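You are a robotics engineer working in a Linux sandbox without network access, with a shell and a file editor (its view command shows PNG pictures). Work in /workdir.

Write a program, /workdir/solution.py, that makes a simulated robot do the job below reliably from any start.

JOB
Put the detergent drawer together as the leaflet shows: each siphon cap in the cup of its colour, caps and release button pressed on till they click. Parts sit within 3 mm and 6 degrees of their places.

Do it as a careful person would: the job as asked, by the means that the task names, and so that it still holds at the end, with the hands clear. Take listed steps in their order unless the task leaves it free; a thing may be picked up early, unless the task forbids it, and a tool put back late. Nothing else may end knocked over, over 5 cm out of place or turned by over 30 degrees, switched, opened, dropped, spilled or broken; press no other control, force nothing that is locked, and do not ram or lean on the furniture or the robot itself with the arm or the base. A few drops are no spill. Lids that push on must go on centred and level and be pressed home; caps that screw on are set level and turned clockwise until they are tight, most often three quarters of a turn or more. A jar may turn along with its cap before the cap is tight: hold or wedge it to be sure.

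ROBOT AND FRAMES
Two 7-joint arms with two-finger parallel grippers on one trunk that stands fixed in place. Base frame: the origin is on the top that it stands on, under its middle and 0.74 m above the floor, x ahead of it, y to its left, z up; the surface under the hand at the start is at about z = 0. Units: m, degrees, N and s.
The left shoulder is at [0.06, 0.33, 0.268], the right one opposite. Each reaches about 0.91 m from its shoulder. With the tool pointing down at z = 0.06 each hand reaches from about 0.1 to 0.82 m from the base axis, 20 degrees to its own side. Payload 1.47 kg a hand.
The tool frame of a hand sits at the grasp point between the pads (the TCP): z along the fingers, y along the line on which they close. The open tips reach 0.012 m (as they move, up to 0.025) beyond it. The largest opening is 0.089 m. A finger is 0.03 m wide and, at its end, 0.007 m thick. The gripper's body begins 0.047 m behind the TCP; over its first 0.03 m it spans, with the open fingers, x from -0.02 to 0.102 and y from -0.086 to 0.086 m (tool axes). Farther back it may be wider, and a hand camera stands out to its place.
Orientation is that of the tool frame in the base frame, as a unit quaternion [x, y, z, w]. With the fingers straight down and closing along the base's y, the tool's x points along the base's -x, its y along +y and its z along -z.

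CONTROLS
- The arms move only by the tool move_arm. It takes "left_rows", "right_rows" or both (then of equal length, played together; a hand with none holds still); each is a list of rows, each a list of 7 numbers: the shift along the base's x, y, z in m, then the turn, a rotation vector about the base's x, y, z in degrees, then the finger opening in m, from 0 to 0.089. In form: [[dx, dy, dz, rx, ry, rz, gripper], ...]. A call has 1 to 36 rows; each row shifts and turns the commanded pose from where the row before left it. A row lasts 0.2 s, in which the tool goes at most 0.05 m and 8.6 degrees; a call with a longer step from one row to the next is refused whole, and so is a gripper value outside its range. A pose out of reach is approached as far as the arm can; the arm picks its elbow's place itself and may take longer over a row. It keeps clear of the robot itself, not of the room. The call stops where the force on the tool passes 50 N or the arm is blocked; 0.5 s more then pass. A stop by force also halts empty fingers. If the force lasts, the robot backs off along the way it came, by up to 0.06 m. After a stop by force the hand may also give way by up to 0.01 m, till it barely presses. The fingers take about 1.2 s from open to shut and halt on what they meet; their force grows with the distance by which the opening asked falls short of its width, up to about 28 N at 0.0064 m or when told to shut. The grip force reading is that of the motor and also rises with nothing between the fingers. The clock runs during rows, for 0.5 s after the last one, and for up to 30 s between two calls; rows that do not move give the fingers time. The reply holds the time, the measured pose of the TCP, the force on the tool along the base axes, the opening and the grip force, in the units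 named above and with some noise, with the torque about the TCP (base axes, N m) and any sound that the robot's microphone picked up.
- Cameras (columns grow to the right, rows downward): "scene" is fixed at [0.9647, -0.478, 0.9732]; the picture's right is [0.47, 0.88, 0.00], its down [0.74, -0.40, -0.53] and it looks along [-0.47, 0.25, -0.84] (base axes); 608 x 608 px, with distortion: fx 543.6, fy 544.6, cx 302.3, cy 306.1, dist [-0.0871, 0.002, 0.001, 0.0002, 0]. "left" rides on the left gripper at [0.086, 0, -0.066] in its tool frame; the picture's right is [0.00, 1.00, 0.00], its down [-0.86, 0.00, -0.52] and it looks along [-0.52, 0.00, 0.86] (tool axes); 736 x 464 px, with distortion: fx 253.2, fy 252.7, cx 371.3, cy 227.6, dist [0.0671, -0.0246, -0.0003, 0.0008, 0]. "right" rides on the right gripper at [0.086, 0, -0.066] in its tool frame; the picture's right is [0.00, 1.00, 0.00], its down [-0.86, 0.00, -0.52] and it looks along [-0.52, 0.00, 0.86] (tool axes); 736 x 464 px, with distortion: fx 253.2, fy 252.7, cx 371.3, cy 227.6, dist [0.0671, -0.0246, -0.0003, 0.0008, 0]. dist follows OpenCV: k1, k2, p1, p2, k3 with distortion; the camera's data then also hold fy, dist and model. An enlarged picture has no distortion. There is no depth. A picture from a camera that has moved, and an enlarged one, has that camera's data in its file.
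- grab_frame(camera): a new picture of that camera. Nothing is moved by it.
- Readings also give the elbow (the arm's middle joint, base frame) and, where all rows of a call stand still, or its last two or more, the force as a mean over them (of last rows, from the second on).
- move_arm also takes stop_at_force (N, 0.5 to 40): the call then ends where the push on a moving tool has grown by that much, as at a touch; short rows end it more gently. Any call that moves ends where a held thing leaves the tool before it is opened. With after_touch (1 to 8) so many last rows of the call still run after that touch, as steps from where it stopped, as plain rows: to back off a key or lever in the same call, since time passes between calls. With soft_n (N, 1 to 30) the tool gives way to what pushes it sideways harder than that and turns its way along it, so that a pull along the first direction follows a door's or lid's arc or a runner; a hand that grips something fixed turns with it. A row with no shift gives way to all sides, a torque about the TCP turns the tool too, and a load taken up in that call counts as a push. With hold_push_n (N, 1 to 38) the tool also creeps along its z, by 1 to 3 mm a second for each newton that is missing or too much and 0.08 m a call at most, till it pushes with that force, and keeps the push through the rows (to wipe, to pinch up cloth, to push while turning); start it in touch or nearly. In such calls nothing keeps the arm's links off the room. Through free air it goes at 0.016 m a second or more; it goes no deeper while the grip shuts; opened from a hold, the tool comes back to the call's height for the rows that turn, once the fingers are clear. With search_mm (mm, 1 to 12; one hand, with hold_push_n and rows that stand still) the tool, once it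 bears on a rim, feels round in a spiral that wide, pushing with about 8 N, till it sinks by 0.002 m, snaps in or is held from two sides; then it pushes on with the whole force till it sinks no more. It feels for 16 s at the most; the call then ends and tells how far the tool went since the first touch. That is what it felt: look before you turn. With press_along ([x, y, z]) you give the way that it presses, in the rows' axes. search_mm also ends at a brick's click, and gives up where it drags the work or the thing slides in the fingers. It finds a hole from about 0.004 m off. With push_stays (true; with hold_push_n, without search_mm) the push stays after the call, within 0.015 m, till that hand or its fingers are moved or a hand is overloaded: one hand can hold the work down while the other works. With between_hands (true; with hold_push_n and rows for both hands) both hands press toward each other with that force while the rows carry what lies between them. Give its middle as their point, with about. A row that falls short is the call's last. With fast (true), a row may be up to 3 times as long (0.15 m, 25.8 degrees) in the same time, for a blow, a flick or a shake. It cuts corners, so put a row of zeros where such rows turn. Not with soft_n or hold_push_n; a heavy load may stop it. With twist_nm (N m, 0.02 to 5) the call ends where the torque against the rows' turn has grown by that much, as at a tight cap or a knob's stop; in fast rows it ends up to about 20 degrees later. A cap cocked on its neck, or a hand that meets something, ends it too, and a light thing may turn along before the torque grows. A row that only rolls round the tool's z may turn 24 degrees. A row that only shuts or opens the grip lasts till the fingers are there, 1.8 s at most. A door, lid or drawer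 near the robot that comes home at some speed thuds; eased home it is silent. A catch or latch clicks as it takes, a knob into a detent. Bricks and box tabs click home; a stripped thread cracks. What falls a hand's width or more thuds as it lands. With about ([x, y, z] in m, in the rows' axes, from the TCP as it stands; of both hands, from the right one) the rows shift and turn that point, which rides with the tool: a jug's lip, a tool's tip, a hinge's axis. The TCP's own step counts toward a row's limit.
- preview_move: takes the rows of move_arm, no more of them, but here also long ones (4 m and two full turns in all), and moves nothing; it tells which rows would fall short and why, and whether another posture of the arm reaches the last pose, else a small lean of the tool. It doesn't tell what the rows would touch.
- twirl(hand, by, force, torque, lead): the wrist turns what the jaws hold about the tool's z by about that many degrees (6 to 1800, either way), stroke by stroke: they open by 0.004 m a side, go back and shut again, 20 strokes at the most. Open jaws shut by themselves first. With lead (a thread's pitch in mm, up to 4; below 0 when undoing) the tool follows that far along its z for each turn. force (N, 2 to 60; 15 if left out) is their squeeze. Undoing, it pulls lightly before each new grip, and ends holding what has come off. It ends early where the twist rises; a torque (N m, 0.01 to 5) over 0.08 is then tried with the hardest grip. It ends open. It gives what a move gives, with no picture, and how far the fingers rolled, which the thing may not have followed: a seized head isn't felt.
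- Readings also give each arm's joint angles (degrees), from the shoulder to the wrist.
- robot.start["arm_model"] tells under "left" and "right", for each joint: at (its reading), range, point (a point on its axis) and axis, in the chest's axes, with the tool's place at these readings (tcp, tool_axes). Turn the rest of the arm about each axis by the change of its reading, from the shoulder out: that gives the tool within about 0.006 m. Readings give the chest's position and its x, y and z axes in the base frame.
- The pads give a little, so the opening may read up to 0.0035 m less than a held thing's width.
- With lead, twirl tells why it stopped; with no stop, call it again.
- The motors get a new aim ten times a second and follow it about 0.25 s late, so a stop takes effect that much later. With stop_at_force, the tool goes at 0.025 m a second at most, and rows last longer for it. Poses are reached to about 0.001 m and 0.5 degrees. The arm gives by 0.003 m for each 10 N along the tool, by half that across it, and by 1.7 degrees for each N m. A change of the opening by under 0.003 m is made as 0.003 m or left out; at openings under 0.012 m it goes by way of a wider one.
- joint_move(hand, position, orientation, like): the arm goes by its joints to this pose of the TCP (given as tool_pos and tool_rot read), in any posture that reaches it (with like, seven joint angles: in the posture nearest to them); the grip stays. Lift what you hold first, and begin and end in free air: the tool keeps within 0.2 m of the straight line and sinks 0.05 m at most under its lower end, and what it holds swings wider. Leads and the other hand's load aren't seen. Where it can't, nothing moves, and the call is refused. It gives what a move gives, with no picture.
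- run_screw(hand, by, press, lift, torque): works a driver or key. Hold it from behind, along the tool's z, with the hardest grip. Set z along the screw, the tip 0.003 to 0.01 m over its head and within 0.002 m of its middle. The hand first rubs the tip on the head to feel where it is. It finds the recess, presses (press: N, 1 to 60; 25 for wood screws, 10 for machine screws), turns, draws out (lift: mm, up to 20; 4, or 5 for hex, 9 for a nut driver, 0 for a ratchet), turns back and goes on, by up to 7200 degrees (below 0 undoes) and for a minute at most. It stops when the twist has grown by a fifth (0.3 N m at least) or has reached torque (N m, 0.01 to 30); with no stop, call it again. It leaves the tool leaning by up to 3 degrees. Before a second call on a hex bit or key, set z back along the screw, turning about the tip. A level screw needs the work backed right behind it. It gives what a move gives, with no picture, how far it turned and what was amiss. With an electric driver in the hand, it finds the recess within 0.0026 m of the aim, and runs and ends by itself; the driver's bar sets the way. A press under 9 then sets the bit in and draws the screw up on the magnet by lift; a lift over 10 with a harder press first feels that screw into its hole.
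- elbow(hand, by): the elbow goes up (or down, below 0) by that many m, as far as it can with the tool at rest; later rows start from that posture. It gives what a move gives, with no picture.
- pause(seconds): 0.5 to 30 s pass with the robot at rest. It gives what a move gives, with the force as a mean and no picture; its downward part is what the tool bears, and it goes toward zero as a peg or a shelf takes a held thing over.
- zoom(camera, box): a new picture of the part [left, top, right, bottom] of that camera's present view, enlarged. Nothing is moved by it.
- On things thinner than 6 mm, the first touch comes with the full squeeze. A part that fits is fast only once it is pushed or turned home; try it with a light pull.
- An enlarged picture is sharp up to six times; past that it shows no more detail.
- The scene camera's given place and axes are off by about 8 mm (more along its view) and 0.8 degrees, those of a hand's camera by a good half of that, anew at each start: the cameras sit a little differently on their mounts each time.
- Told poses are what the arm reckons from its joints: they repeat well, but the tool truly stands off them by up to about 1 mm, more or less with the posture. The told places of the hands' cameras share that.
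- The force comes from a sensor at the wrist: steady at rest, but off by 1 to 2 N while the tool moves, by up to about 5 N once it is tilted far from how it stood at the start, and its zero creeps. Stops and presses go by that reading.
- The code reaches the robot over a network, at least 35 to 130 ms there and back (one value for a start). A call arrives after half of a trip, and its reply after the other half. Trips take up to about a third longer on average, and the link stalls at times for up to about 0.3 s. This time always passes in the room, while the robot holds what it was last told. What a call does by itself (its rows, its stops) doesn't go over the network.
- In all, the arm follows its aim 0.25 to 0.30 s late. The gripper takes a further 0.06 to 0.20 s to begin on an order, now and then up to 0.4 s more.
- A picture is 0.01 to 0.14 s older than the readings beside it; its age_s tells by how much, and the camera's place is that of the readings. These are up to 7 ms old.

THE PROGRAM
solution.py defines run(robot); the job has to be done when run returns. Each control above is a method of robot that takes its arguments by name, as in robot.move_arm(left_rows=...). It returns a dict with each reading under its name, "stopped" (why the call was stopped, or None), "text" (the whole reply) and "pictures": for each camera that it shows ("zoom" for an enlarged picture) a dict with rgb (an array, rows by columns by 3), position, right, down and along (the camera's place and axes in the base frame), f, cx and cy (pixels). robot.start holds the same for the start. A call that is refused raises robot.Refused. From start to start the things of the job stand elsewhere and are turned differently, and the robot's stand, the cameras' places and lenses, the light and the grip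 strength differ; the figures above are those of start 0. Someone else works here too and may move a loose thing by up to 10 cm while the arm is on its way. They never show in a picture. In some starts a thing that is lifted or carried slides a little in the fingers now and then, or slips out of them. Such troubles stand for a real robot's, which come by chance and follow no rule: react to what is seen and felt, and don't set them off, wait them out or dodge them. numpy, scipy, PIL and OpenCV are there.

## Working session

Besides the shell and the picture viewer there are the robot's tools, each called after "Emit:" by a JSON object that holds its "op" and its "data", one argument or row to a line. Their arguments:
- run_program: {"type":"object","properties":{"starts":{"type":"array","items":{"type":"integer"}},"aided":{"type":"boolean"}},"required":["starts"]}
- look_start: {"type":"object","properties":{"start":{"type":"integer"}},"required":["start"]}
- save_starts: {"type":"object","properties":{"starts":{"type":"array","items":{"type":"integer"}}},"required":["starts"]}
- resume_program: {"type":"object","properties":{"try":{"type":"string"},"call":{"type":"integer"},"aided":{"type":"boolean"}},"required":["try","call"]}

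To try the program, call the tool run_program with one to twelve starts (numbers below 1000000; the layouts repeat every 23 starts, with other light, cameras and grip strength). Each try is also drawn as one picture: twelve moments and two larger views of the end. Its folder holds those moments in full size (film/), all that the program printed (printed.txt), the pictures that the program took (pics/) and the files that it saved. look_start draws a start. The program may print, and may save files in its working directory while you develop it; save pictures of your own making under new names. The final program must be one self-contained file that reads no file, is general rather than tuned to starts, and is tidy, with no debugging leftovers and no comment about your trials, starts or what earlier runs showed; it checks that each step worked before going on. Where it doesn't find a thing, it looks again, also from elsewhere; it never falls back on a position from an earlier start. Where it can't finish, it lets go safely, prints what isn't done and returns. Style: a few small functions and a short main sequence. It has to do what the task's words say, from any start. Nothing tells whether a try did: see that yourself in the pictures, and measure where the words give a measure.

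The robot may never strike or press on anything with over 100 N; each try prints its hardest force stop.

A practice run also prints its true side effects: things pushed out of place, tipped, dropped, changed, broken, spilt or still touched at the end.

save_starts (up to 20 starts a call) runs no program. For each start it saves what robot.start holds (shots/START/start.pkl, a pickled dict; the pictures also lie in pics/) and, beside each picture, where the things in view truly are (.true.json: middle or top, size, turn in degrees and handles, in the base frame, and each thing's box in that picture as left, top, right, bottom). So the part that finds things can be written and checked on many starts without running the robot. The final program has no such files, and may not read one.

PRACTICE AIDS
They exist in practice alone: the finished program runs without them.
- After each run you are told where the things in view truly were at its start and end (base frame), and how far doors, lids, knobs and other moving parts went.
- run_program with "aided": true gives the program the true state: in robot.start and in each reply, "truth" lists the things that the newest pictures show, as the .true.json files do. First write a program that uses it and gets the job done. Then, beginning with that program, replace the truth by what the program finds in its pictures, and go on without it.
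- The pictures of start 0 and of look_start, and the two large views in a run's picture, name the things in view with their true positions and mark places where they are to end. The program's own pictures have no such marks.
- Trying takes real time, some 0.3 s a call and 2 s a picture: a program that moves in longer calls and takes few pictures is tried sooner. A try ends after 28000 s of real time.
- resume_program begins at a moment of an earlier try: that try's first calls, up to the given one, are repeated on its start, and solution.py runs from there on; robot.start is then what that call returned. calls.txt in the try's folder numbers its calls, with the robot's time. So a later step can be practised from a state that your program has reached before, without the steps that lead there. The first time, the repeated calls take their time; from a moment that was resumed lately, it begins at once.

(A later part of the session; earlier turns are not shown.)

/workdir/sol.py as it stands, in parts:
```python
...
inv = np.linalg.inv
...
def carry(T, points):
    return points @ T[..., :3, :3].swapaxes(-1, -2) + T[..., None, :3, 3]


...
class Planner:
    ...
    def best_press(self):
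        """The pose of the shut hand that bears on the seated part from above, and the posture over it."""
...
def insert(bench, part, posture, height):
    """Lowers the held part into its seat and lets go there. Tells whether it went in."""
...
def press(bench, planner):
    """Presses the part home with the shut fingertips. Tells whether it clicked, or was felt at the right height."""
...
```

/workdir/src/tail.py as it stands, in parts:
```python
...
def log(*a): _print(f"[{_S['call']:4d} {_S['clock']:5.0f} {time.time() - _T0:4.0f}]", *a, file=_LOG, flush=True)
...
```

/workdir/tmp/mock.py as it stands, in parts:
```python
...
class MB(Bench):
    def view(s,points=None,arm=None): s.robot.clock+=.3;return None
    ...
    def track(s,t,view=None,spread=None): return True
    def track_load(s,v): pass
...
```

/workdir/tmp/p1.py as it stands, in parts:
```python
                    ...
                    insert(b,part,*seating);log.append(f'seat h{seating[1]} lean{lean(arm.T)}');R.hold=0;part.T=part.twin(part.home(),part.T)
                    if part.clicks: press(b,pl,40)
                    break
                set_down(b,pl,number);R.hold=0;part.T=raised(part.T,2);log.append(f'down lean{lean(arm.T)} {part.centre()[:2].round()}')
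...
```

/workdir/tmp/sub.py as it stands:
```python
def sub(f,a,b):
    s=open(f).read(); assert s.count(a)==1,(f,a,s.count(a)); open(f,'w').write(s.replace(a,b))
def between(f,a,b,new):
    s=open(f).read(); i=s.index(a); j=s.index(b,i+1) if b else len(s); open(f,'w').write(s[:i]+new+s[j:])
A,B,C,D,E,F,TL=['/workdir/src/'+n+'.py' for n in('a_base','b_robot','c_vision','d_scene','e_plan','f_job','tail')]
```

```bash
cd /workdir && cat tmp/mock.py; cat tmp/all.sh
```

```text
from common import *
sol.time=type('t',(),{'sleep':staticmethod(lambda s:None)})
class Mock:
    class Refused(Exception): pass
    def __init__(s,i):
        s.start=pickle.load(open(f'shots/{i}/start.pkl','rb'));s.sk={h:Skeleton(h) for h in('left','right')}
        s.q={h:np.array(s.start[h+'_joint angles']) for h in s.sk};s.w={h:89 for h in s.sk};s.clock=0;s.hold=0;s.jm=0
    def reply(s):
        r={'stopped':None,'text':''}
        for h in s.sk:
            T=s.sk[h].frames(s.q[h])[0,8]
            r[h+'_tool_pos']=T[:3,3]/1000;r[h+'_tool_rot']=Rotation.from_matrix(T[:3,:3]).as_quat();r[h+'_joint angles']=s.q[h];r[h+'_gripper_width']=s.w[h]/1000
        return r
    def move_arm(s,**k):
        for h in s.sk:
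            if h+'_rows' not in k: continue
            T=s.sk[h].frames(s.q[h])[0,8]
            assert 1<=len(k[h+'_rows'])<=36
            for r in k[h+'_rows']:
                r=np.array(r);assert norm(r[:3])<=.05 and (norm(r[3:6])<=8.6 or norm(r[:5])==0 and abs(r[5])<24),r
                T=moved(T,1000*r[:3],r[3:6],T[:3,3]);q,ok=s.sk[h].solve(T[None],s.q[h][None],6);s.q[h]=q[0]
                if not ok[0]: print('   !! row short',h,T[:3,3],q[0])
                s.w[h]=max(r[6]*1000,s.hold)
            n=len(k[h+'_rows'])
        s.clock+=.2*n+.6
        return s.reply()
    def joint_move(s,hand,position,orientation,like):
        s.clock+=1+abs(np.array(like)-s.q[hand]).max()/52;s.q[hand]=np.array(like);s.jm+=1;return s.reply()
def lean(T): return round(float(np.degrees(np.arccos(np.clip(-T[2,2],-1,1)))))
class MB(Bench):
    def view(s,points=None,arm=None): s.robot.clock+=.3;return None
    def look(s,t): pass
    def track(s,t,view=None,spread=None): return True
    def track_load(s,v): pass
TABLES=pickle.load(open('tmp/tables.pkl','rb'))
def setup(i,rng=None):
    R=Mock(i);b=MB(R);P={t.name:t for t in b.things};tr=truth(i,P)
    for n,t in P.items():
        if n in tr: t.seen_at(tr[n])
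    b.leaflet=tr['leaflet'];b.table=TABLES.get(i%23) or (pose(b.leaflet[:3,3],np.round(difference(np.eye(4),b.leaflet)[1]/45)*45),as_boxes([(-720,720,-530,310,0,0)]));b.fence()
    divider, flap = b.parts[:2]
    b.block.seen_at(flap.T @ pose([0, 22 * np.sign(carry(inv(flap.T), divider.centre())[0, 1]), -8]))
    for a in (b.arm,b.idle): a.move(raised(a.T,450-a.T[2,3]))
    spots=np.array([[*t.centre(),1] for t in b.parts if t.colour!='white'])
    if spots[:,1].sum()<0: b.arm,b.idle=b.idle,b.arm
    b.park(spots)
    return R,b,P
def why(arm,T,boxes,rise):
    print('tool',T[:3,3],'x',T[:3,0],'z',T[:3,2],'r',norm(T[:2,3]-arm.base[:2]).round())
    q,ok=arm.postures(raised(T,rise)[None],arm.q)
    for k in range(len(q)):
        qq=q[k:k+1];out=f' {int(ok[k])} {qq[0].round()}'
        for sh in(1,.5,0):
            qq,o=arm.solve(raised(T,rise*sh)[None],qq,4);arm.clearance(qq,boxes);out+=f' | {int(o[0])} sl{np.minimum(qq-JOINT_LOW,JOINT_HIGH-qq).min():.0f} {arm.gaps[:,0].clip(max=99).astype(int)}'
        print(out)
cd /workdir
timeout 570 python3 tmp/p1.py "[0,1,2,3,4,5,6,7,8,9,10]" > tmp/o1.txt 2>&1 &
timeout 570 python3 tmp/p1.py "[11,12,36,14,15,16,17,18,19,20,21,22]" > tmp/o2.txt 2>&1; wait; cat tmp/o1.txt tmp/o2.txt | sed 's/ drawer.*idle.*//' | cut -c1-200 | grep -E "==|FAIL|down.*down.*down|!!|Error|line|(cup|cover|front|flap|divider).*down"
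```

```bash
cd /workdir && python3 - <<'EOF'
import sys; sys.path.insert(0,'tmp')
from sub import *
sub('tmp/mock.py',"def view(s,points=None,arm=None):","def view(s,*a,**k):")
sub('tmp/mock.py',"def track(s,t,view=None,spread=None): return True\n    def track_load(s,v): pass","def track(s,*a): return True")
sub('tmp/p1.py',"                    if part.clicks: press(b,pl,40)\n","                    try: tool,_=pl.best_press();log.append(f'press {carry(inv(part.T),tool[:3,3])[0].round()}')\n                    except Setback: log.append('FAIL press')\n")
EOF
timeout 500 python3 tmp/p1.py "[0]" | cut -c1-220
```

```text
== layout 0 right drawer [ 370.71 -257.2 ] idle [ 94.73 526.96 380.  ] [-41.47 -56.89 -17.21 130.96 -14.81 104.25 -64.8 ]
  divider    cpu  0.8 t  20 jm2 pick w32 lean15 c2.2 on1.5 | seat h0 lean15 | press [-0. -0. 81.]
  flap       cpu  0.8 t  19 jm2 pick w24 lean0 c2.0 on1.6 | seat h6 lean0 | press [ 0.  0. 79.]
  blue cup   cpu  0.8 t  19 jm2 pick w3 lean0 c1.0 on0.7 | seat h0 lean0 | press [-24.   0.  51.]
  green cup  cpu  0.8 t  19 jm2 pick w8 lean0 c1.7 on1.2 | seat h0 lean0 | press [13.  0. 51.]
  blue cap   cpu  4.7 t  37 jm5 pick w16 lean45 c1.9 on6.1 | down lean45 [ 525. -375.] | pick w16 lean0 c1.5 on0.9 | seat h0 lean0 | press [ 0.  0. 69.]
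  green cap  cpu  4.9 t  41 jm8 pick w16 lean45 c1.9 on6.3 | down lean45 [ 300. -100.] | pick w16 lean0 c1.5 on1.1 | seat h0 lean0 | press [ 0.  0. 69.]
  cover      cpu  0.6 t  18 jm2 pick w6 lean0 c1.2 on0.7 | seat h0 lean0 | press [ 4.  0. 43.]
  button     cpu  5.9 t  37 jm5 pick w18 lean45 c3.8 on6.4 | down lean45 [ 450. -475.] | pick w18 lean0 c1.8 on1.1 | seat h0 lean0 | press [ 0.  0. 51.]
  front      cpu  1.0 t  20 jm3 pick w12 lean0 c1.6 on1.4 | seat h6 lean0 | press [-6. -0. 83.]
```

Emit:
{"op": "run_program", "data": {
  "starts": [9,2,5,7],
  "aided": true
}}

```text
start 9: the program ran to its end; ended at 281 s after 221 calls; force stops 0; side effects: none; picture: runs/019_start9/film.png
truly, at the start (base frame, m): detergent drawer middle [0.332, -0.294, 0.023], turned -43.0 degrees; drawer divider middle [0.637, -0.346, 0.036], turned -45.0 degrees; liquid flap middle [0.606, -0.377, 0.035], turned 45.0 degrees; softener cup middle [0.481, -0.438, 0.016], turned -12.0 degrees; bleach cup middle [0.258, -0.417, 0.016], turned -69.0 degrees; cup cover middle [0.132, -0.193, 0.009], turned -35.0 degrees; drawer front middle [0.155, 0.048, 0.029], turned 53.0 degrees; blue siphon cap middle [0.459, -0.247, 0.008], turned -135.0 degrees; green siphon cap middle [0.342, -0.603, 0.008], turned 89.0 degrees; release button middle [0.201, -0.055, 0.009], turned 42.0 degrees; leaflet middle [0.489, -0.019, 0.133], turned -47.0 degrees; slotted block middle [0.621, -0.361, 0.01], turned -45.0 degrees
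truly, at the end (base frame, m): detergent drawer middle [0.328, -0.293, 0.023], turned -42.0 degrees; drawer divider middle [0.331, -0.295, 0.032], turned -42.0 degrees; liquid flap middle [0.341, -0.344, 0.031], turned 138.0 degrees; softener cup middle [0.315, -0.241, 0.02], turned -42.0 degrees; bleach cup middle [0.21, -0.368, 0.016], turned -69.0 degrees; cup cover middle [0.132, -0.193, 0.009], turned -35.0 degrees; drawer front middle [0.155, 0.048, 0.029], turned 53.0 degrees; blue siphon cap middle [0.459, -0.247, 0.008], turned -135.0 degrees; green siphon cap middle [0.342, -0.603, 0.008], turned 89.0 degrees; release button middle [0.201, -0.055, 0.009], turned 42.0 degrees; slotted block middle [0.621, -0.361, 0.01], turned -45.0 degrees
[115] divider: no place to put the divider down
[203] green cup: it is not where it was
[207] green cup: no way to take it
[208] green cup: no way to take it
[209] green cup: no way to take it
[210] green cup: no way to take it
[211] green cup: no way to take it
[212] green cup: no way to take it
[220] the green cup could not be fitted; not done: green cup, blue cap, green cap, cover, button, front
clock 280.6 calls 221 pics 79 cpu 42 wall 947

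start 2: the program ran to its end; ended at 224 s after 175 calls; force stops 0; side effects: drawer softener siphon is still touched; picture: runs/019_start2/film.png
truly, at the start (base frame, m): detergent drawer middle [0.333, -0.172, 0.023], turned -54.0 degrees; drawer divider middle [0.435, -0.386, 0.036], turned -50.0 degrees; liquid flap middle [0.401, -0.414, 0.035], turned 40.0 degrees; softener cup middle [0.351, -0.506, 0.016], turned -62.0 degrees; bleach cup middle [0.287, -0.317, 0.016], turned -87.0 degrees; cup cover middle [0.104, -0.187, 0.009], turned 72.0 degrees; drawer front middle [0.185, 0.098, 0.029], turned -90.0 degrees; blue siphon cap middle [0.182, -0.331, 0.008], turned -9.0 degrees; green siphon cap middle [0.491, -0.308, 0.008], turned -89.0 degrees; release button middle [0.184, -0.061, 0.009], turned 72.0 degrees; leaflet middle [0.534, -0.026, 0.133], turned -53.0 degrees; slotted block middle [0.418, -0.4, 0.01], turned -50.0 degrees
truly, at the end (base frame, m): detergent drawer middle [0.333, -0.171, 0.023], turned -54.0 degrees; drawer divider middle [0.335, -0.173, 0.032], turned -54.0 degrees; liquid flap middle [0.336, -0.223, 0.031], turned 127.0 degrees; softener cup middle [0.33, -0.118, 0.02], turned -54.0 degrees; bleach cup middle [0.373, -0.176, 0.02], turned -54.0 degrees; cup cover middle [0.104, -0.187, 0.009], turned 72.0 degrees; drawer front middle [0.185, 0.098, 0.029], turned -90.0 degrees; blue siphon cap middle [0.182, -0.331, 0.025], turned 34.0 degrees; green siphon cap middle [0.491, -0.308, 0.008], turned -89.0 degrees; release button middle [0.184, -0.061, 0.009], turned 72.0 degrees; slotted block middle [0.418, -0.4, 0.01], turned -50.0 degrees
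[147] blue cap: no way there
[149] blue cap: no way there
[151] blue cap: no way there
[153] blue cap: no way there
[155] blue cap: no way there
[157] blue cap: no way there
[159] blue cap: no way there
[161] blue cap: no way there
[174] the blue cap could not be fitted; not done: blue cap, green cap, cover, button, front
clock 224.4 calls 175 pics 66 cpu 44 wall 694

start 5: the program ran to its end; ended at 522 s after 692 calls; force stops 0; side effects: none; picture: runs/019_start5/film.png
truly, at the start (base frame, m): detergent drawer middle [0.323, -0.374, 0.023], turned -121.0 degrees; drawer divider middle [0.619, -0.425, 0.036], turned -50.0 degrees; liquid flap middle [0.586, -0.453, 0.035], turned 40.0 degrees; softener cup middle [0.346, -0.627, 0.016], turned -52.0 degrees; bleach cup middle [0.493, -0.605, 0.016], turned -120.0 degrees; cup cover middle [0.357, -0.15, 0.009], turned -59.0 degrees; drawer front middle [0.14, -0.09, 0.029], turned -159.0 degrees; blue siphon cap middle [0.151, -0.23, 0.008], turned 11.0 degrees; green siphon cap middle [0.493, -0.7, 0.008], turned 34.0 degrees; release button middle [0.221, -0.283, 0.009], turned -60.0 degrees; leaflet middle [0.564, -0.071, 0.133], turned -45.0 degrees
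truly, at the end (base frame, m): detergent drawer middle [0.324, -0.375, 0.023], turned -121.0 degrees; drawer divider middle [0.323, -0.377, 0.032], turned -121.0 degrees; liquid flap middle [0.277, -0.397, 0.031], turned 59.0 degrees; softener cup middle [0.372, -0.351, 0.02], turned -121.0 degrees; bleach cup middle [0.336, -0.414, 0.02], turned -122.0 degrees; cup cover middle [0.357, -0.15, 0.009], turned -59.0 degrees; drawer front middle [0.14, -0.09, 0.029], turned -159.0 degrees; blue siphon cap middle [0.228, 0.026, 0.008], turned -120.0 degrees; green siphon cap middle [0.493, -0.7, 0.008], turned 34.0 degrees; release button middle [0.221, -0.283, 0.009], turned -60.0 degrees; leaflet middle [0.564, -0.071, 0.133], turned -45.0 degrees
[438] blue cap: no way there
[564] blue cap: no way there
[690] blue cap: no way there
[691] the blue cap could not be fitted; not done: blue cap, green cap, cover, button, front
clock 521.8 calls 692 pics 117 cpu 68 wall 1527

start 7: the program ran to its end; ended at 513 s after 394 calls; force stops 0; side effects: none; picture: runs/019_start7/film.png
truly, at the start (base frame, m): detergent drawer middle [0.274, 0.411, 0.023], turned 22.0 degrees; drawer divider middle [0.249, 0.085, 0.036], turned -107.0 degrees; liquid flap middle [0.207, 0.098, 0.035], turned -17.0 degrees; softener cup middle [0.076, 0.137, 0.016], turned 27.0 degrees; bleach cup middle [0.377, 0.303, 0.016], turned 132.0 degrees; cup cover middle [0.51, 0.346, 0.009], turned 53.0 degrees; drawer front middle [0.523, 0.518, 0.029], turned 94.0 degrees; blue siphon cap middle [0.407, 0.188, 0.008], turned 113.0 degrees; green siphon cap middle [0.191, 0.207, 0.008], turned 101.0 degrees; release button middle [0.43, 0.391, 0.009], turned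 -149.0 degrees; leaflet middle [0.549, 0.098, 0.133], turned -136.0 degrees; slotted block middle [0.228, 0.091, 0.01], turned -107.0 degrees
truly, at the end (base frame, m): detergent drawer middle [0.275, 0.413, 0.023], turned 22.0 degrees; drawer divider middle [0.279, 0.414, 0.032], turned 22.0 degrees; liquid flap middle [0.327, 0.403, 0.031], turned 22.0 degrees; softener cup middle [0.224, 0.423, 0.02], turned 22.0 degrees; bleach cup middle [0.29, 0.451, 0.02], turned 22.0 degrees; cup cover middle [0.252, 0.435, 0.045], turned 22.0 degrees; drawer front middle [0.173, 0.372, 0.03], turned 22.0 degrees; blue siphon cap middle [0.201, 0.414, 0.03], turned -69.0 degrees; green siphon cap middle [0.302, 0.456, 0.03], turned 111.0 degrees; release button middle [0.337, 0.472, 0.039], turned -17.0 degrees; slotted block middle [0.227, 0.092, 0.01], turned -107.0 degrees; leaflet middle [0.549, 0.098, 0.133], turned -136.0 degrees
[68] flap: the flap is not where it was
[71] flap: the flap is not where it was
[74] flap: the flap is not where it was
[77] flap: the flap is not where it was
[80] flap: the flap is not where it was
clock 512.6 calls 394 pics 148 cpu 72 wall 1605
```

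View /workdir/runs/019_start7/film.png

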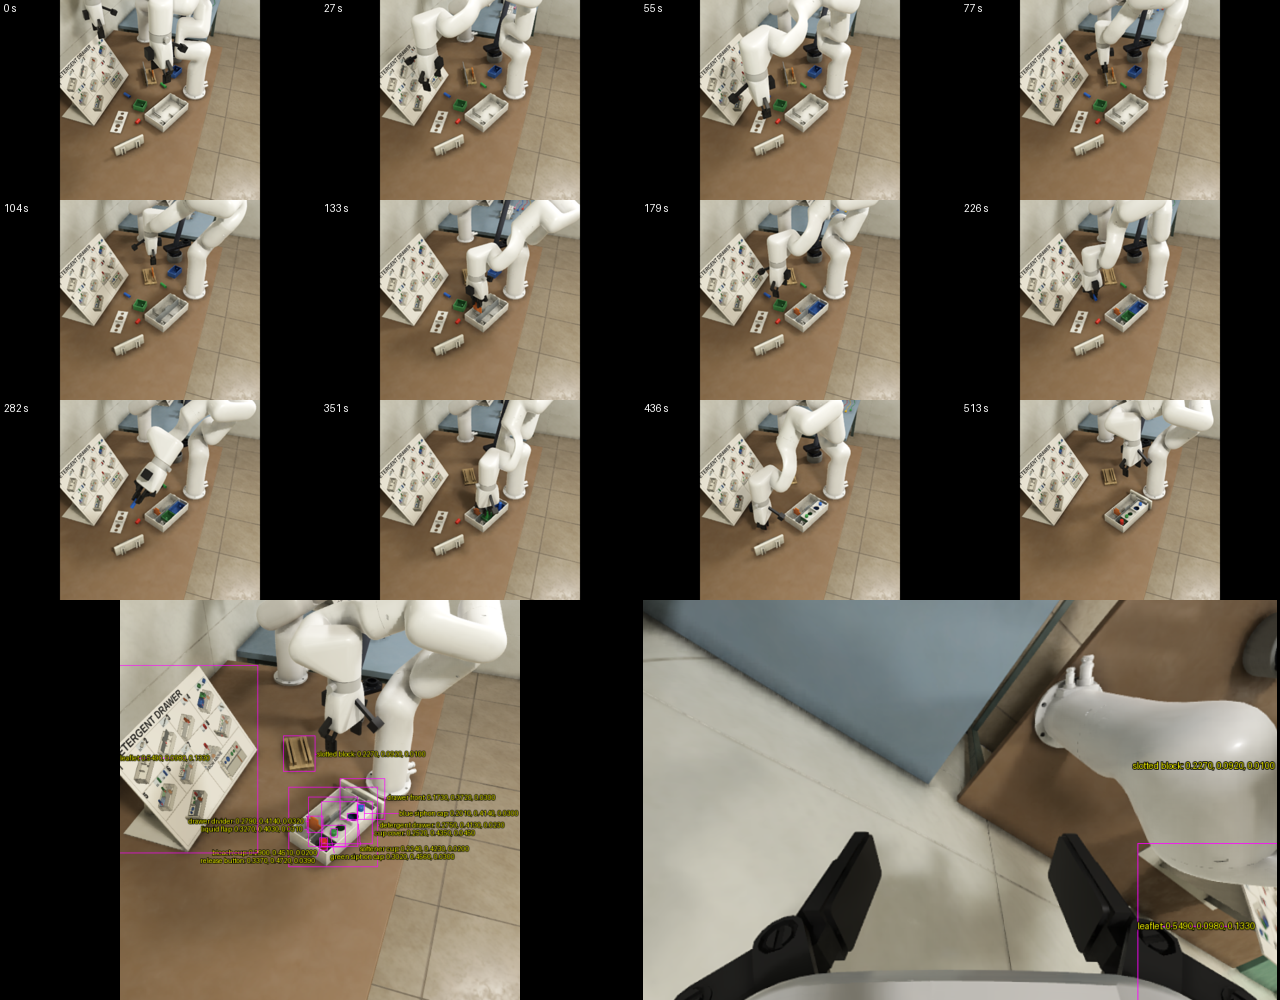

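```bash
cd /workdir && n=$(grep "FIT_PART cover" runs/019_start7/log.txt | cut -c2-5 | tr -d ' '); W=185 tmp/lg 019_start7 $n 999 | grep -v "fit drawer\|APPROACH\|LOOK \|IDENTIFY" | awk '/LINE_UP|LOWER|PRESS|LOOK_AT|FIT_PART|->|heard|PRINT/ || /fit /' | grep -v "mv.*o[0-9.]* -> " | cut -c1-185 | tail -70
```

```text
[300 390 1169] mv l n6 d[0. 0. -8.] o0.0 saf=3 -> p [254.8 435.5 77.4] F [0.3 0.6 -0.4] w6.0 g27.3 
[301 392 1175] mv l n5 d[0. 0. -12.1] o0.0 saf=5 -> p [255. 435.3 65.3] F [0.3 0.5 0.] w6.0 g27.2 
[302 392 1178] fit cover q0.93 e287 c[250.4 433.8 45.] yaw22.1 z[0.0, -0.0, 1.0] d[0.1 -0.3 -0.1] r[0.4 0.1 -0.] ERR[-0.6 0.8 0.] yaw22.0 tilt0
[305 397 1191] -> True 0.7 [0.7 0. 0.]
[305 397 1191] LOOK_AT_SEAT cover
[307 397 1195] fit cover q0.98 e491 c[250.4 433.7 44.9] yaw22.1 z[-0.0, -0.0, 1.0] d[0.6 0. 0.2] r[0.3 -0.1 0.] ERR[-0.6 -0.3 -0.1] yaw22.0 tilt0
[307 397 1195] -> True 0.9 [0.6 -0.2 0.2]
[307 397 1195] FIT_PART button
[308 402 1208] joint_move l dq1.9 q[-34 29 21 99 3 97 18] -> p [444.6 400.6 134.7] F [0.3 0.3 -0.2] w88.8 g0.1 
[311 405 1217] fit button q0.88 e99 c[429.1 391.6 8.7] yaw21.3 z[0.86, 0.51, 0.0] d[0.1 -0.2 -0.2] r[-0. 0.1 -0.] ERR[-0.9 0.6 -0.3] yaw-149.0 tilt90
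[312 407 1222] mv l n6 d[0.4 0.5 -21.9] r[-0.1 -0.1 0.] o26.0 saf=5 -> p [445.3 400.8 31.8] F [0.3 0.3 0.] w25.6 g0.1 
[315 411 1235] fit button q0.94 e87 c[429.2 392. 113.3] yaw4.0 z[0.86, 0.51, 0.01] d[-0.6 -0.7 0.1] r[0. -0.1 0.] ERR[-1.8 0. -0.7] yaw155.0 tilt90
[316 414 1246] joint_move l dq1.0 q[12 10 22 105 -21 96 82] -> p [437.8 181.8 239.4] F [0. 0.4 -0.2] w18.0 g28.1 
[317 415 1254] joint_move l dq1.1 q[15 13 -2 127 -49 64 135] -> p [499.8 375.3 120.8] F [0.3 0.3 -0.2] w18.0 g27.8 
[318 415 1257] fit button q0.94 e89 c[499. 398.8 103.2] yaw89.9 z[0.0, -0.0, 1.0] d[0.1 -0. 0.3] r[0.1 -0.2 -0.1] ERR[-1. 0.8 0.2] yaw-90.0 tilt0
[320 418 1264] fit button q0.97 e91 c[500.5 400.6 25.3] yaw90.1 z[-0.01, 0.0, 1.0] d[0. -0. 0.2] r[0. -0.1 0.1] ERR[-0.5 0.6 0.3] yaw-90.0 tilt1
[322 420 1274] mv l n7 d[0. 0. -6.] o0.0 saf=2 -> p [500.3 376.1 30.7] F [0.2 0.2 0.1] w18.0 g28.0 stopped in row 6 (left hand): force by as much as was asked; the commanded pose now li
[326 430 1298] joint_move l dq8.5 q[-1 3 -8 130 1 47 125] -> p [501.1 400.8 133.8] F [0.1 0.3 -0.6] w88.8 g0.1 
[329 432 1307] fit button q0.97 e124 c[499. 399.3 13.2] yaw-45.8 z[-0.0, 0.0, 1.0] d[0.1 -0.1 -0.] r[-0. -0.1 -0.9] ERR[-1. 0.3 0.2] yaw-90.0 tilt0
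[330 434 1311] mv l n6 d[-0.2 0. -23.6] r[-0.1 -0.4 0.3] o26.0 saf=5 -> p [500.6 399.5 36.] F [0.1 0.3 -0.3] w26.0 g0.1 
[333 438 1324] fit button q0.96 e82 c[499.8 399.3 101.2] yaw-44.6 z[-0.01, 0.0, 1.0] d[0.2 0.2 -0.8] r[0.1 0. 0.] ERR[-1.2 0.3 -0.8] yaw-90.0 tilt0
[334 440 1332] joint_move l dq0.8 q[-69 -30 43 156 27 50 154] -> p [337.3 470.2 126.6] F [0.3 0.3 -0.1] w18.0 g27.7 
[334 440 1333] LINE_UP button 17
[336 440 1338] fit button q0.96 e84 c[336.4 470.2 102.5] yaw22.1 z[-0.0, 0.01, 1.0] d[-0. 0. 0.] r[0. 0.1 0.2] ERR[-1.6 0.2 -0.5] yaw-23.0 tilt1
[339 443 1348] fit button q0.98 e85 c[335.7 470.2 60.5] yaw22.2 z[0.0, -0.0, 1.0] d[0.1 0. -0.1] r[-0. -0. 0.1] ERR[-1.3 0.2 -0.5] yaw-23.0 tilt0
[340 444 1350] LOWER 4 11
[341 446 1356] mv l n6 d[0. 0. -8.] o0.0 saf=3 -> p [337.2 469.5 74.9] F [0.4 0.2 -0.2] w18.0 g28.1 
[342 447 1360] mv l n2 d[0. 0. -3.2] o0.0 saf=5 -> p [337.7 469.8 72.] F [0.3 0.5 -0.3] w18.0 g27.9 
[343 447 1361] fit button q0.95 e81 c[336.6 470.1 47.8] yaw22.4 z[0.0, -0.0, 1.0] d[0.1 0. -0.1] r[0.1 -0. 0.2] ERR[-0.4 0.1 -0.2] yaw-23.0 tilt0
[346 452 1373] -> True 5.1 [0.4 0.2 5.1]
[346 452 1373] LOOK_AT_SEAT button
[348 452 1377] fit button q0.92 e115 c[335.3 469.8 42.] yaw22.1 z[-0.01, -0.0, 1.0] d[-0.8 -0.3 -0.7] r[0.2 -0.7 0.1] ERR[-1.7 -0.2 2.] yaw-17.0 tilt0
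[348 452 1377] fit button q0.86 e94 c[335.9 470.2 40.7] yaw23.8 z[-0.01, -0.01, 1.0] d[-0.6 0.1 -7.1] r[0.4 -0.6 1.4] ERR[-1.1 0.2 0.7] yaw-17.0 tilt0
[348 452 1377] fit button q0.89 e102 c[335.9 470.2 40.8] yaw32.8 z[-0.01, -0.01, 1.0] d[-0.6 0.1 -7.1] r[0.3 -0.7 10.4] ERR[-1.1 0.2 0.8] yaw-17.0 tilt0
[348 452 1377] -> True 1.3 [-0.9 -0. -0.7]
[348 452 1377] PRESS
[349 455 1382] joint_move l dq0.7 q[-28 -23 1 156 0 47 115] -> p [337.2 470.4 134.7] F [0.4 0.3 -0.2] w88.8 g0.0 
[351 460 1400] mv l n16 d[0. 0. -25.2] o0.0 saf=25 -> p [338.3 471.3 76.4] F [-0.2 0.4 0.5] w0.0 g21.9 heard: snap / stopped in row 13 (left hand): force by as much as was asked; the co
[353 463 1410] -> True
[353 463 1410] FIT_PART front
[354 466 1416] joint_move l dq0.8 q[14 29 -40 102 22 58 149] -> p [586.5 523.8 134.2] F [0.4 0.3 -0.3] w88.8 g0.0 
[357 469 1425] fit front q0.77 e248 c[522. 518.8 28.1] yaw94.1 z[0.0, -0.0, 1.0] d[0. 0.4 -0.4] r[0.1 -0. -0.] ERR[-1. 0.8 -0.9] yaw94.0 tilt0
[358 472 1431] mv l n6 d[0.9 -0.3 -23.9] r[-0.1 -0.1 -0.2] o20.0 saf=5 -> p [586.8 523.2 67.4] F [0.1 0.5 -0.1] w20.0 g0.0 
[361 476 1444] fit front q0.94 e322 c[522.9 518.6 116.5] yaw94.4 z[0.0, -0.01, 1.0] d[1.1 0.3 -1.9] r[0.6 0.2 0.3] ERR[-0.1 0.6 -2.5] yaw94.0 tilt0
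[363 478 1452] joint_move l dq0.5 q[24 11 -38 115 55 31 107] -> p [670.1 420. 253.3] F [0.1 0.5 -1.2] w11.6 g28.2 
[366 479 1459] joint_move l dq3.6 q[28 -1 -32 126 81 9 74] -> p [643.4 406.1 290.6] F [0.2 0.5 -1.2] w11.6 g27.9 
[369 481 1466] joint_move l dq4.6 q[30 -10 -27 134 99 -7 51] -> p [579.5 403.4 274.4] F [0. 0.8 -0.1] w11.6 g28.0 
[372 482 1473] joint_move l dq1.7 q[35 -17 -26 141 113 -20 33] -> p [509. 394.7 242.3] F [0.1 0.5 -1.] w11.6 g27.9 
[373 484 1481] joint_move l dq0.7 q[53 -39 -28 159 160 -58 -27] -> p [197.2 311.9 160.1] F [0.3 0.4 -1.1] w11.6 g27.7 
[373 484 1481] LINE_UP front 46
[375 484 1488] fit front q0.93 e314 c[172.8 369.8 118.] yaw22.0 z[-0.01, 0.02, 1.0] d[0.1 -0.3 -0.7] r[-1.1 -0.4 -0.1] ERR[-0.2 -1.2 -3.] yaw22.0 tilt1
[378 487 1497] fit front q0.92 e311 c[173.5 371.6 74.8] yaw22.0 z[-0.0, -0.01, 1.0] d[0.2 0.1 -0.] r[0.3 -0.3 -0.1] ERR[0.5 -0.4 -3.2] yaw22.0 tilt1
[378 487 1497] fit front q0.91 e325 c[173. 372.8 75.1] yaw22.0 z[-0.01, 0.0, 1.0] d[-0.3 1.3 0.2] r[-0.3 -0.6 -0.1] ERR[0. 0.8 -2.9] yaw22.0 tilt1
[378 487 1498] fit front q0.91 e320 c[173.1 372.6 75.1] yaw22.0 z[-0.01, 0.0, 1.0] d[-0.2 1. 0.2] r[-0.1 -0.6 -0.1] ERR[0.1 0.6 -2.9] yaw22.0 tilt1
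[379 488 1501] LOWER 4
[380 490 1508] mv l n6 d[0. 0. -8.] o0.0 saf=3 -> p [199.2 312.2 109.2] F [-0.1 0.4 -0.1] w11.6 g28.0 stopped in row 6 (left hand): force by as much as was asked; the commanded pose now
[381 493 1522] mv l n12 d[0. 0. 0.] o0.0 hold_push_n=3 press_along=[0, 0, -1] -> p [198.4 311.9 109.2] F [0. 0.7 0.2] w11.6 g27.8 
[382 494 1526] mv l n2 d[0. 0. -1.9] o0.0 saf=3 -> p [198.5 311.8 109.2] F [0.1 0.5 -0.2] w11.6 g27.8 stopped in row 2 (left hand): force by as much as was asked; the commanded pose now
[383 497 1541] mv l n12 d[0. 0. 0.] o0.0 hold_push_n=3 press_along=[0, 0, -1] -> p [198.9 312.2 109.2] F [-0.1 0. 2.3] w11.6 g28.0 
[384 499 1546] mv l n2 d[0. 0. -1.9] o0.0 saf=3 -> p [198.9 312. 109.2] F [0.2 0.4 0.5] w11.6 g28.1 stopped in row 2 (left hand): force by as much as was asked; the commanded pose now l
[385 502 1564] mv l n12 d[0. 0. 0.] o0.0 hold_push_n=3 press_along=[0, 0, -1] -> p [198.9 311.6 103.4] F [0.1 0.4 -0.8] w11.6 g27.6 
[386 502 1567] mv l n1 d[0. 0. 0.] o0.0 saf=3 -> p [198.8 311.7 103.1] F [0.3 0.3 -1.1] w11.6 g27.8 
[387 505 1581] mv l n11 d[0. 0. -30.8] o0.0 saf=5 -> p [198.4 312.6 72.5] F [-0.3 0.3 -1.2] w11.6 g28.5 
[388 505 1582] fit front q0.87 e274 c[173.7 370.4 32.3] yaw22.2 z[0.0, 0.01, 1.0] d[-0.1 -0.4 0.1] r[-0.8 0.2 0.1] ERR[0.7 -1.6 -2.7] yaw22.0 tilt1
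[388 505 1582] fit front q0.88 e291 c[173.5 370.8 32.4] yaw22.2 z[-0.0, 0.02, 1.0] d[-0.3 0.1 0.2] r[-1.2 0.2 0.1] ERR[0.5 -1.2 -2.6] yaw22.0 tilt1
[388 505 1582] fit front q0.87 e290 c[173.6 373. 34.1] yaw22.3 z[-0.03, 0.0, 1.0] d[-0.2 2.2 1.9] r[-0.2 -1.3 0.1] ERR[0.6 1. -0.9] yaw22.0 tilt1
[391 510 1597] -> True 4.6 [-0.1 -0. 3.6]
[391 510 1597] LOOK_AT_SEAT front
[393 510 1602] fit front q0.93 e427 c[172.7 371.4 28.5] yaw22.5 z[0.01, 0.0, 1.0] d[-0.1 0.4 -0.1] r[-0.1 0.5 -0.1] ERR[-0.3 -0.6 -1.5] yaw22.0 tilt0
[393 510 1602] -> True 0.7 [0.1 0.5 -0.1]
```

```bash
cd /workdir && W=220 tmp/lg 019_start2 136 150; echo; W=220 tmp/lg 019_start5 1 999 | grep -n "FIT_PART blue cap" 
```

```text
[136 180 561] mv r n1 d[0. 0. 0.] o89.0 -> p [377. -181.2 115.5] F [0.3 0.4 -0.3] w88.4 g0.0 
[136 180 561] -> True 0.5 [0. 0.1 0.3]
[136 180 561] LOOK_AT_SEAT green cup
[137 180 562] fit drawer q0.85 e1283 c[331. -171.4 22.2] yaw-53.5 z[-0.0, 0.0, 1.0] d[0.1 -0. -0.1] ERR[-2. -0.4 -0.8] yaw-54.0 tilt0
[137 180 562] fit drawer q0.85 e1279 c[331. -171.3 22.2] yaw-53.5 z[-0.0, 0.0, 1.0] d[0.1 -0. -0.1] ERR[-2. -0.3 -0.8] yaw-54.0 tilt0
[138 180 564] fit green cup q0.88 e290 c[371.1 -175.9 19.3] yaw-53.5 z[0.0, 0.0, 1.0] d[0.1 0. 0.1] r[0. 0.1 0.] ERR[-1.9 0.1 -0.7] yaw-54.0 tilt0
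[138 180 564] fit green cup q0.88 e290 c[371.1 -175.9 19.4] yaw-53.5 z[0.0, 0.0, 1.0] d[0.1 0. -0.3] r[0.1 0.3 -0.] ERR[-1.9 0.1 -0.6] yaw-54.0 tilt0
[138 180 564] fit green cup q0.81 e239 c[371.3 -175.4 19.8] yaw-53.9 z[0.02, 0.01, 1.0] d[0.3 0.5 0.1] r[-0.4 1.3 -0.4] ERR[-1.7 0.6 -0.2] yaw-54.0 tilt0
[138 180 564] -> True 0.2 [0. 0.1 0.1]
[138 180 564] FIT_PART blue cap
[138 180 564] PICK_UP
[138 180 564] APPROACH
[139 185 574] joint_move r dq1.2 q[-35 -47 31 166 17 88 -15] -> p [171.2 -329.9 134.9] F [1. 0.5 -0.2] w88.4 g0.1 
[139 185 574] LOOK blue cap
[139 185 574] IDENTIFY ['blue cap'] [179.8 -331.8 7.9]
[140 185 576] rec blue cap q0.97 e162 c[179.9 -330.8 8.3] yaw-6.6 z[-0.99, 0.15, 0.0] ERR[-2.1 0.2 0.3] yaw-9.0 tilt90
[141 188 581] mv r n9 d[-0.8 1.2 -80.2] r[-0.2 -0.3 0.6] o24.0 -> p [170.2 -328.4 55.4] F [0.5 0.7 -0.2] w23.9 g0.1 
[142 188 583] fit blue cap q0.90 e117 c[179.8 -330.8 8.1] yaw-5.2 z[-0.99, 0.15, 0.0] d[-0. -0.1 -0.2] r[-0. -0.1 -0.1] ERR[-2.2 0.2 0.1] yaw-9.0 tilt90
[143 190 587] mv r n6 d[0.4 -0.6 -23.4] r[0.2 -0.2 -0.3] o24.0 saf=5 -> p [170.8 -329.3 31.4] F [0.8 0.7 -0.4] w23.9 g0.0 
[144 191 589] mv r n1 d[0. 0. 0.] o0.0 -> p [170.9 -329.3 31.6] F [0.9 0.3 -0.3] w16.0 g22.3 
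[145 192 592] mv r n8 d[0. 0. 109.3] o0.0 -> p [170.9 -329.5 47.6] F [0.8 0.6 -0.3] w16.0 g21.9 right hand out of reach, approached as far as the arm can: row 2 (row 2: the arm would meet the robot's body; short by 0.012
[146 192 593] fit blue cap q0.84 e79 c[179.4 -331.4 23.2] yaw-29.2 z[-0.99, 0.13, 0.0] d[-1.2 0.3 -0.2] r[0.1 0.3 0.9] ERR[-2.6 -0.4 -0.8] yaw38.0 tilt90
[146 192 593] fit blue cap q0.88 e88 c[179.6 -331.4 23.3] yaw82.5 z[-0.99, 0.13, 0.0] d[-0.9 0.3 -0.] r[-1.7 0.4 0.8] ERR[-2.4 -0.4 -0.7] yaw38.0 tilt90
[146 192 593] fit blue cap q0.84 e80 c[179.3 -331.7 23.2] yaw-83.6 z[-0.99, 0.11, 0.0] d[-1.2 -0. -0.2] r[1.1 0.2 2.] ERR[-2.7 -0.7 -0.8] yaw38.0 tilt90
[146 192 593] SET_DOWN
[147 194 597] mv r n7 d[0. 0. 93.9] o0.0 -> p [170.6 -329.7 48.5] F [0.5 0.6 -0.7] w16.0 g22.4 right hand out of reach, approached as far as the arm can: row 1 (row 1: the arm would meet the robot's body; short by 0.013 
[147 194 597] PRINT blue cap: no way there
[147 194 597] RECOVER
[148 195 601] mv r n7 d[0. 0. 93.] o0.0 -> p [170.7 -329.7 48.5] F [0.5 0.5 -0.4] w16.0 g22.3 right hand out of reach, approached as far as the arm can: row 1 (row 1: the arm would meet the robot's body; short by 0.013 m
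[148 195 601] SET_DOWN
[149 196 604] mv r n7 d[0. 0. 93.] o0.0 -> p [170.7 -329.7 48.5] F [0.4 0.6 -0.5] w16.0 g22.0 right hand out of reach, approached as far as the arm can: row 1 (row 1: the arm would meet the robot's body; short by 0.013 m
[149 196 605] PRINT blue cap: no way there
[149 196 605] RECOVER
[150 197 609] mv r n7 d[0. 0. 93.] o0.0 -> p [170.7 -329.7 48.5] F [0.6 0.7 -0.4] w16.0 g22.5 right hand out of reach, approached as far as the arm can: row 1 (row 1: the arm would meet the robot's body; short by 0.013 m
[150 197 609] SET_DOWN

259:[142 193 578] FIT_PART blue cap
```

```bash
cd /workdir && n=$(grep "FIT_PART blue cap" runs/019_start5/log.txt | cut -c2-5 | tr -d ' '); W=170 tmp/lg 019_start5 $n 440 | grep -v "fit \|rec " | head -70; W=170 tmp/lg 019_start5 425 440 | grep -v "fit \|rec " 
```

```text
[142 193 578] mv r n1 d[0. 0. 0.] o89.0 -> p [328.5 -424.1 114.7] F [-0.1 -0.2 -0.1] w89.0 g0.1 
[142 193 578] -> True
[142 193 578] FIT_PART blue cap
[142 193 578] PICK_UP
[142 193 578] APPROACH
[143 196 586] joint_move r dq0.6 q[27 -42 5 167 12 83 14] -> p [139.3 -232.8 134.5] F [-0.3 0. 0.1] w89.0 g0.2 
[143 196 586] LOOK blue cap
[143 196 586] IDENTIFY ['blue cap'] [149.3 -231.9 8.7]
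[145 199 593] mv r n9 d[-0.2 -0.2 -81.5] r[-0.2 0.1 -0.2] o24.0 -> p [139.5 -232.5 53.3] F [-0.2 -0.2 -0.2] w24.3 g0.1 
[147 201 598] mv r n6 d[-0.3 -0.5 -21.5] r[-0. -0.2 -0.2] o24.0 saf=5 -> p [139. -232.9 31.9] F [-0.3 -0.1 0.] w24.3 g0.0 
[148 202 602] mv r n1 d[0. 0. 0.] o0.0 -> p [138.9 -233. 31.8] F [-0.3 -0.1 -0.1] w16.0 g28.1 
[149 205 609] mv r n8 d[0. 0. 109.] o0.0 -> p [138.8 -233.5 140.8] F [-0.3 0. -0.3] w16.0 g27.7 
[150 205 611] SET_DOWN
[151 207 617] joint_move r dq0.6 q[41 -31 -4 139 32 72 45] -> p [250.9 -42.1 298.] F [-0.4 0.1 0.] w16.0 g28.0 
[152 208 622] joint_move r dq5.8 q[45 -2 8 140 39 52 56] -> p [216.6 32. 121.6] F [-0.2 -0.2 0.1] w16.0 g27.5 
[154 210 629] mv r n5 d[-0.8 0.8 -77.6] r[-0.1 0. -0.2] o0.0 -> p [215.7 32.8 45.] F [0.1 -0.2 -0.1] w16.0 g27.3 
[156 211 637] mv r n1 d[0.7 0. -9.8] r[-0.3 0.4 0.4] o0.0 -> p [216.4 33.1 35.] F [-0.3 -0.2 -0.1] w16.0 g27.4 
[157 213 642] mv r n7 d[0. 0. -6.] o0.0 saf=2 -> p [216.1 32.8 31.7] F [-0.2 0. 0.4] w16.0 g28.1 stopped in row 6 (right hand): force by as much as was asked; the command
[158 214 645] mv r n1 d[0. 0. 0.] o24.0 -> p [216.1 32.8 31.6] F [-0.4 0. 0.2] w23.7 g0.1 
[159 216 648] mv r n7 d[0. 0. 88.6] o24.0 -> p [216.4 33. 120.5] F [-0.2 0. -0.1] w23.7 g0.0 
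[160 218 652] mv r n1 d[0. 0. 0.] o89.0 -> p [216.3 33.2 120.4] F [-0.3 -0.2 -0.1] w89.0 g0.1 
[160 218 652] PICK_UP
[160 218 652] APPROACH
[161 222 660] joint_move r dq4.1 q[63 -6 4 140 0 47 96] -> p [216.7 32.5 135.7] F [-0.1 0. -0.3] w89.0 g0.0 
[161 222 660] LOOK blue cap
[161 222 660] IDENTIFY ['blue cap'] [225. 25. 8.]
[163 224 669] mv r n9 d[-0.7 -2. -85.5] r[-0. 0.2 -0.] o24.0 -> p [215.7 30.2 50.] F [-0.1 0.6 0.] w24.0 g0.1 
[165 226 674] mv r n6 d[0.4 0.3 -23.5] r[0. -0.3 0.1] o24.0 saf=5 -> p [216.7 31.4 26.5] F [-0.3 -0.3 0.1] w24.0 g0.0 
[166 228 676] mv r n1 d[0. 0. 0.] o0.0 -> p [216.8 31.5 26.6] F [0. -0.3 0.3] w15.7 g27.9 
[167 230 680] mv r n7 d[0. 0. 90.3] o0.0 -> p [216.4 30.9 117.4] F [-0.2 -0.2 0.] w15.7 g27.7 
[168 230 682] SET_DOWN
[170 232 689] mv r n5 d[0.6 1.1 -77.1] r[-0.3 -0.8 0.4] o0.0 -> p [216.9 32.7 40.1] F [0. -0.1 0.] w15.7 g28.1 
[172 233 692] mv r n1 d[0.3 -0.1 -9.7] r[0.3 0.3 -0.1] o0.0 -> p [217.1 32.5 29.9] F [-0.1 -0.4 0.] w15.7 g28.5 
[173 235 696] mv r n7 d[0. 0. -6.] o0.0 saf=2 -> p [217.5 32.5 26.5] F [-0.3 -0.3 0.8] w15.7 g27.4 stopped in row 6 (right hand): force by as much as was asked; the comma
[174 236 699] mv r n1 d[0. 0. 0.] o23.7 -> p [217.4 32.5 26.4] F [0. -0.3 0.1] w23.7 g0.0 
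[175 238 702] mv r n7 d[0. 0. 89.] o23.7 -> p [217.5 32.5 115.6] F [-0.3 -0.4 0.1] w23.7 g0.0 
[176 240 704] mv r n1 d[0. 0. 0.] o89.0 -> p [217.2 32.4 115.3] F [-0.2 -0.1 -0.1] w88.3 g0.0 
[176 240 704] PICK_UP
[176 240 704] APPROACH
[177 242 709] joint_move r dq0.6 q[60 -6 7 140 1 47 96] -> p [216.7 32.6 135.] F [0.1 -0.3 -0.2] w88.3 g0.1 
[177 242 710] LOOK blue cap
[177 242 710] IDENTIFY ['blue cap'] [225. 25. 8.]
[179 245 715] mv r n9 d[0.5 -0.7 -84.6] r[0.2 0. 0.3] o24.0 -> p [217.2 31.8 50.7] F [-0.1 -0.1 0.2] w23.7 g0.1 
[181 247 720] mv r n7 d[-0.1 0.3 -24.6] r[-0.1 -0.3 0.2] o24.0 saf=5 -> p [217.6 31.6 25.8] F [0. -0.2 0.1] w23.7 g0.1 
[182 249 724] mv r n1 d[0. 0. 0.] o0.0 -> p [217.8 31.5 25.7] F [0. -0.1 0.1] w15.7 g27.9 
[183 251 728] mv r n7 d[0. 0. 90.5] o0.0 -> p [217.5 31.6 116.8] F [-0.1 -0.3 -0.1] w15.7 g28.6 
[184 251 730] SET_DOWN
[186 253 738] mv r n5 d[0.2 0.2 -77.] r[-0.6 -0.7 -0.2] o0.0 -> p [217.8 31.8 39.3] F [0. -0.1 0.] w15.7 g28.1 
[188 254 742] mv r n1 d[-0.2 0.3 -9.2] r[0.4 0.3 -0.3] o0.0 -> p [217.8 32.2 29.5] F [0.1 -0.2 0.1] w15.7 g27.5 
[189 256 748] mv r n7 d[0. 0. -6.] o0.0 saf=2 -> p [217.6 32.4 25.9] F [0. -0.2 0.5] w15.7 g28.3 stopped in row 7 (right hand): force by as much as was asked; the command
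[190 257 750] mv r n1 d[0. 0. 0.] o23.7 -> p [217.6 32.4 25.8] F [0.1 -0.1 0.2] w23.7 g0.0 
[191 259 754] mv r n7 d[0. 0. 90.1] o23.7 -> p [216.7 32.3 116.4] F [0. -0.3 -0.1] w23.7 g0.1 
[192 261 757] mv r n1 d[0. 0. 0.] o89.0 -> p [216.7 32.3 116.1] F [0.1 -0.3 0.] w89.0 g0.0 
[192 261 757] PICK_UP
[192 261 757] APPROACH
[193 263 763] joint_move r dq0.5 q[57 -6 10 140 2 47 95] -> p [216.5 32.5 135.3] F [0. -0.1 -0.2] w89.0 g0.1 
[193 263 763] LOOK blue cap
[193 263 763] IDENTIFY ['blue cap'] [225. 25. 8.]
[195 266 770] mv r n9 d[0.7 -0.1 -84.9] r[0.1 -0.1 -0.4] o24.0 -> p [217.6 32.7 50.5] F [0.1 -0.3 0.1] w24.3 g0.0 
[197 268 775] mv r n7 d[-0.6 -0.2 -24.2] r[0. 0.2 0.1] o24.0 saf=5 -> p [217.1 32.6 26.] F [0.1 -0.3 0.2] w24.3 g0.1 
[198 270 778] mv r n1 d[0. 0. 0.] o0.0 -> p [216.7 32.4 26.1] F [0. -0.3 0.1] w15.7 g27.5 
[199 272 785] mv r n7 d[0. 0. 90.8] o0.0 -> p [216.5 32.6 118.1] F [-0.1 -0.3 -0.3] w15.7 g28.0 
[200 272 786] SET_DOWN
[202 274 795] mv r n5 d[-0.4 -0.2 -77.8] r[-0.2 -0.7 0.5] o0.0 -> p [216.7 32.6 39.] F [0.1 -0.2 0.] w15.7 g28.0 
[204 275 798] mv r n1 d[-0.1 -0. -8.9] r[0.2 0.1 0.] o0.0 -> p [216.5 32.8 30.3] F [0.1 0.3 0.] w15.7 g27.9 
[205 277 804] mv r n7 d[0. 0. -6.] o0.0 saf=2 -> p [216.6 32.7 26.4] F [-0.2 -0.6 0.5] w15.7 g28.4 stopped in row 7 (right hand): force by as much as was asked; the comma
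[206 278 806] mv r n1 d[0. 0. 0.] o23.7 -> p [216.6 32.8 26.4] F [0.1 -0.2 0.] w23.7 g0.1 
[207 280 809] mv r n7 d[0. 0. 88.9] o23.7 -> p [216. 32.2 115.9] F [-0.1 -0.3 -0.1] w23.7 g0.1 
[208 282 811] mv r n1 d[0. 0. 0.] o89.0 -> p [216. 32.2 115.5] F [0. -0.2 -0.2] w89.0 g0.1 
[208 282 811] PICK_UP
[425 459 1349] joint_move REFUSED it found no way there; nothing moved [81. 8. 5. 129. -37. 70. -43.]
[426 459 1349] joint_move REFUSED it found no way there; nothing moved [76. 8. 9. 129. -36. 69. -45.]
[427 459 1350] joint_move REFUSED it found no way there; nothing moved [74. 8. 11. 130. -35. 69. -46.]
[428 460 1352] mv r n1 d[1.2 1.8 1.1] r[-0.1 -1.2 0.1] o89.0 -> p [204.6 26.8 118.9] F [-0.1 0.2 -0.1] w89.0 g0.0 
[429 460 1352] joint_move REFUSED it found no way there; nothing moved [91. 9. -2. 128. -40. 73. -39.]
[430 460 1352] joint_move REFUSED it found no way there; nothing moved [81. 8. 5. 129. -37. 70. -43.]
[431 460 1352] joint_move REFUSED it found no way there; nothing moved [76. 8. 9. 129. -36. 69. -45.]
[432 460 1353] joint_move REFUSED it found no way there; nothing moved [74. 8. 11. 130. -35. 69. -46.]
[433 461 1355] mv r n1 d[1.2 1.8 1.1] r[-0.1 -1.2 0.1] o89.0 -> p [204.6 26.8 118.9] F [0. 0.1 -0.3] w89.0 g0.1 
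[434 461 1355] joint_move REFUSED it found no way there; nothing moved [91. 9. -2. 128. -40. 73. -39.]
[435 461 1355] joint_move REFUSED it found no way there; nothing moved [81. 8. 5. 129. -37. 70. -43.]
[436 461 1355] joint_move REFUSED it found no way there; nothing moved [76. 8. 9. 129. -36. 69. -45.]
[437 461 1356] joint_move REFUSED it found no way there; nothing moved [74. 8. 11. 130. -35. 69. -46.]
[438 462 1358] mv r n1 d[1.2 1.8 1.1] r[-0.1 -1.2 0.1] o89.0 -> p [204.6 26.8 118.9] F [0. 0.2 -0.1] w89.0 g0.0 
[438 462 1358] PRINT blue cap: no way there
[438 462 1358] RECOVER
[439 463 1359] mv r n1 d[0. 0. 0.] o89.0 -> p [204.6 26.8 118.9] F [0.1 0.2 -0.1] w89.0 g0.0 
[439 463 1359] PICK_UP
[439 463 1359] APPROACH
[440 463 1365] joint_move REFUSED it found no way there; nothing moved [76. 9. 13. 128. -42. 74. -38.]
```

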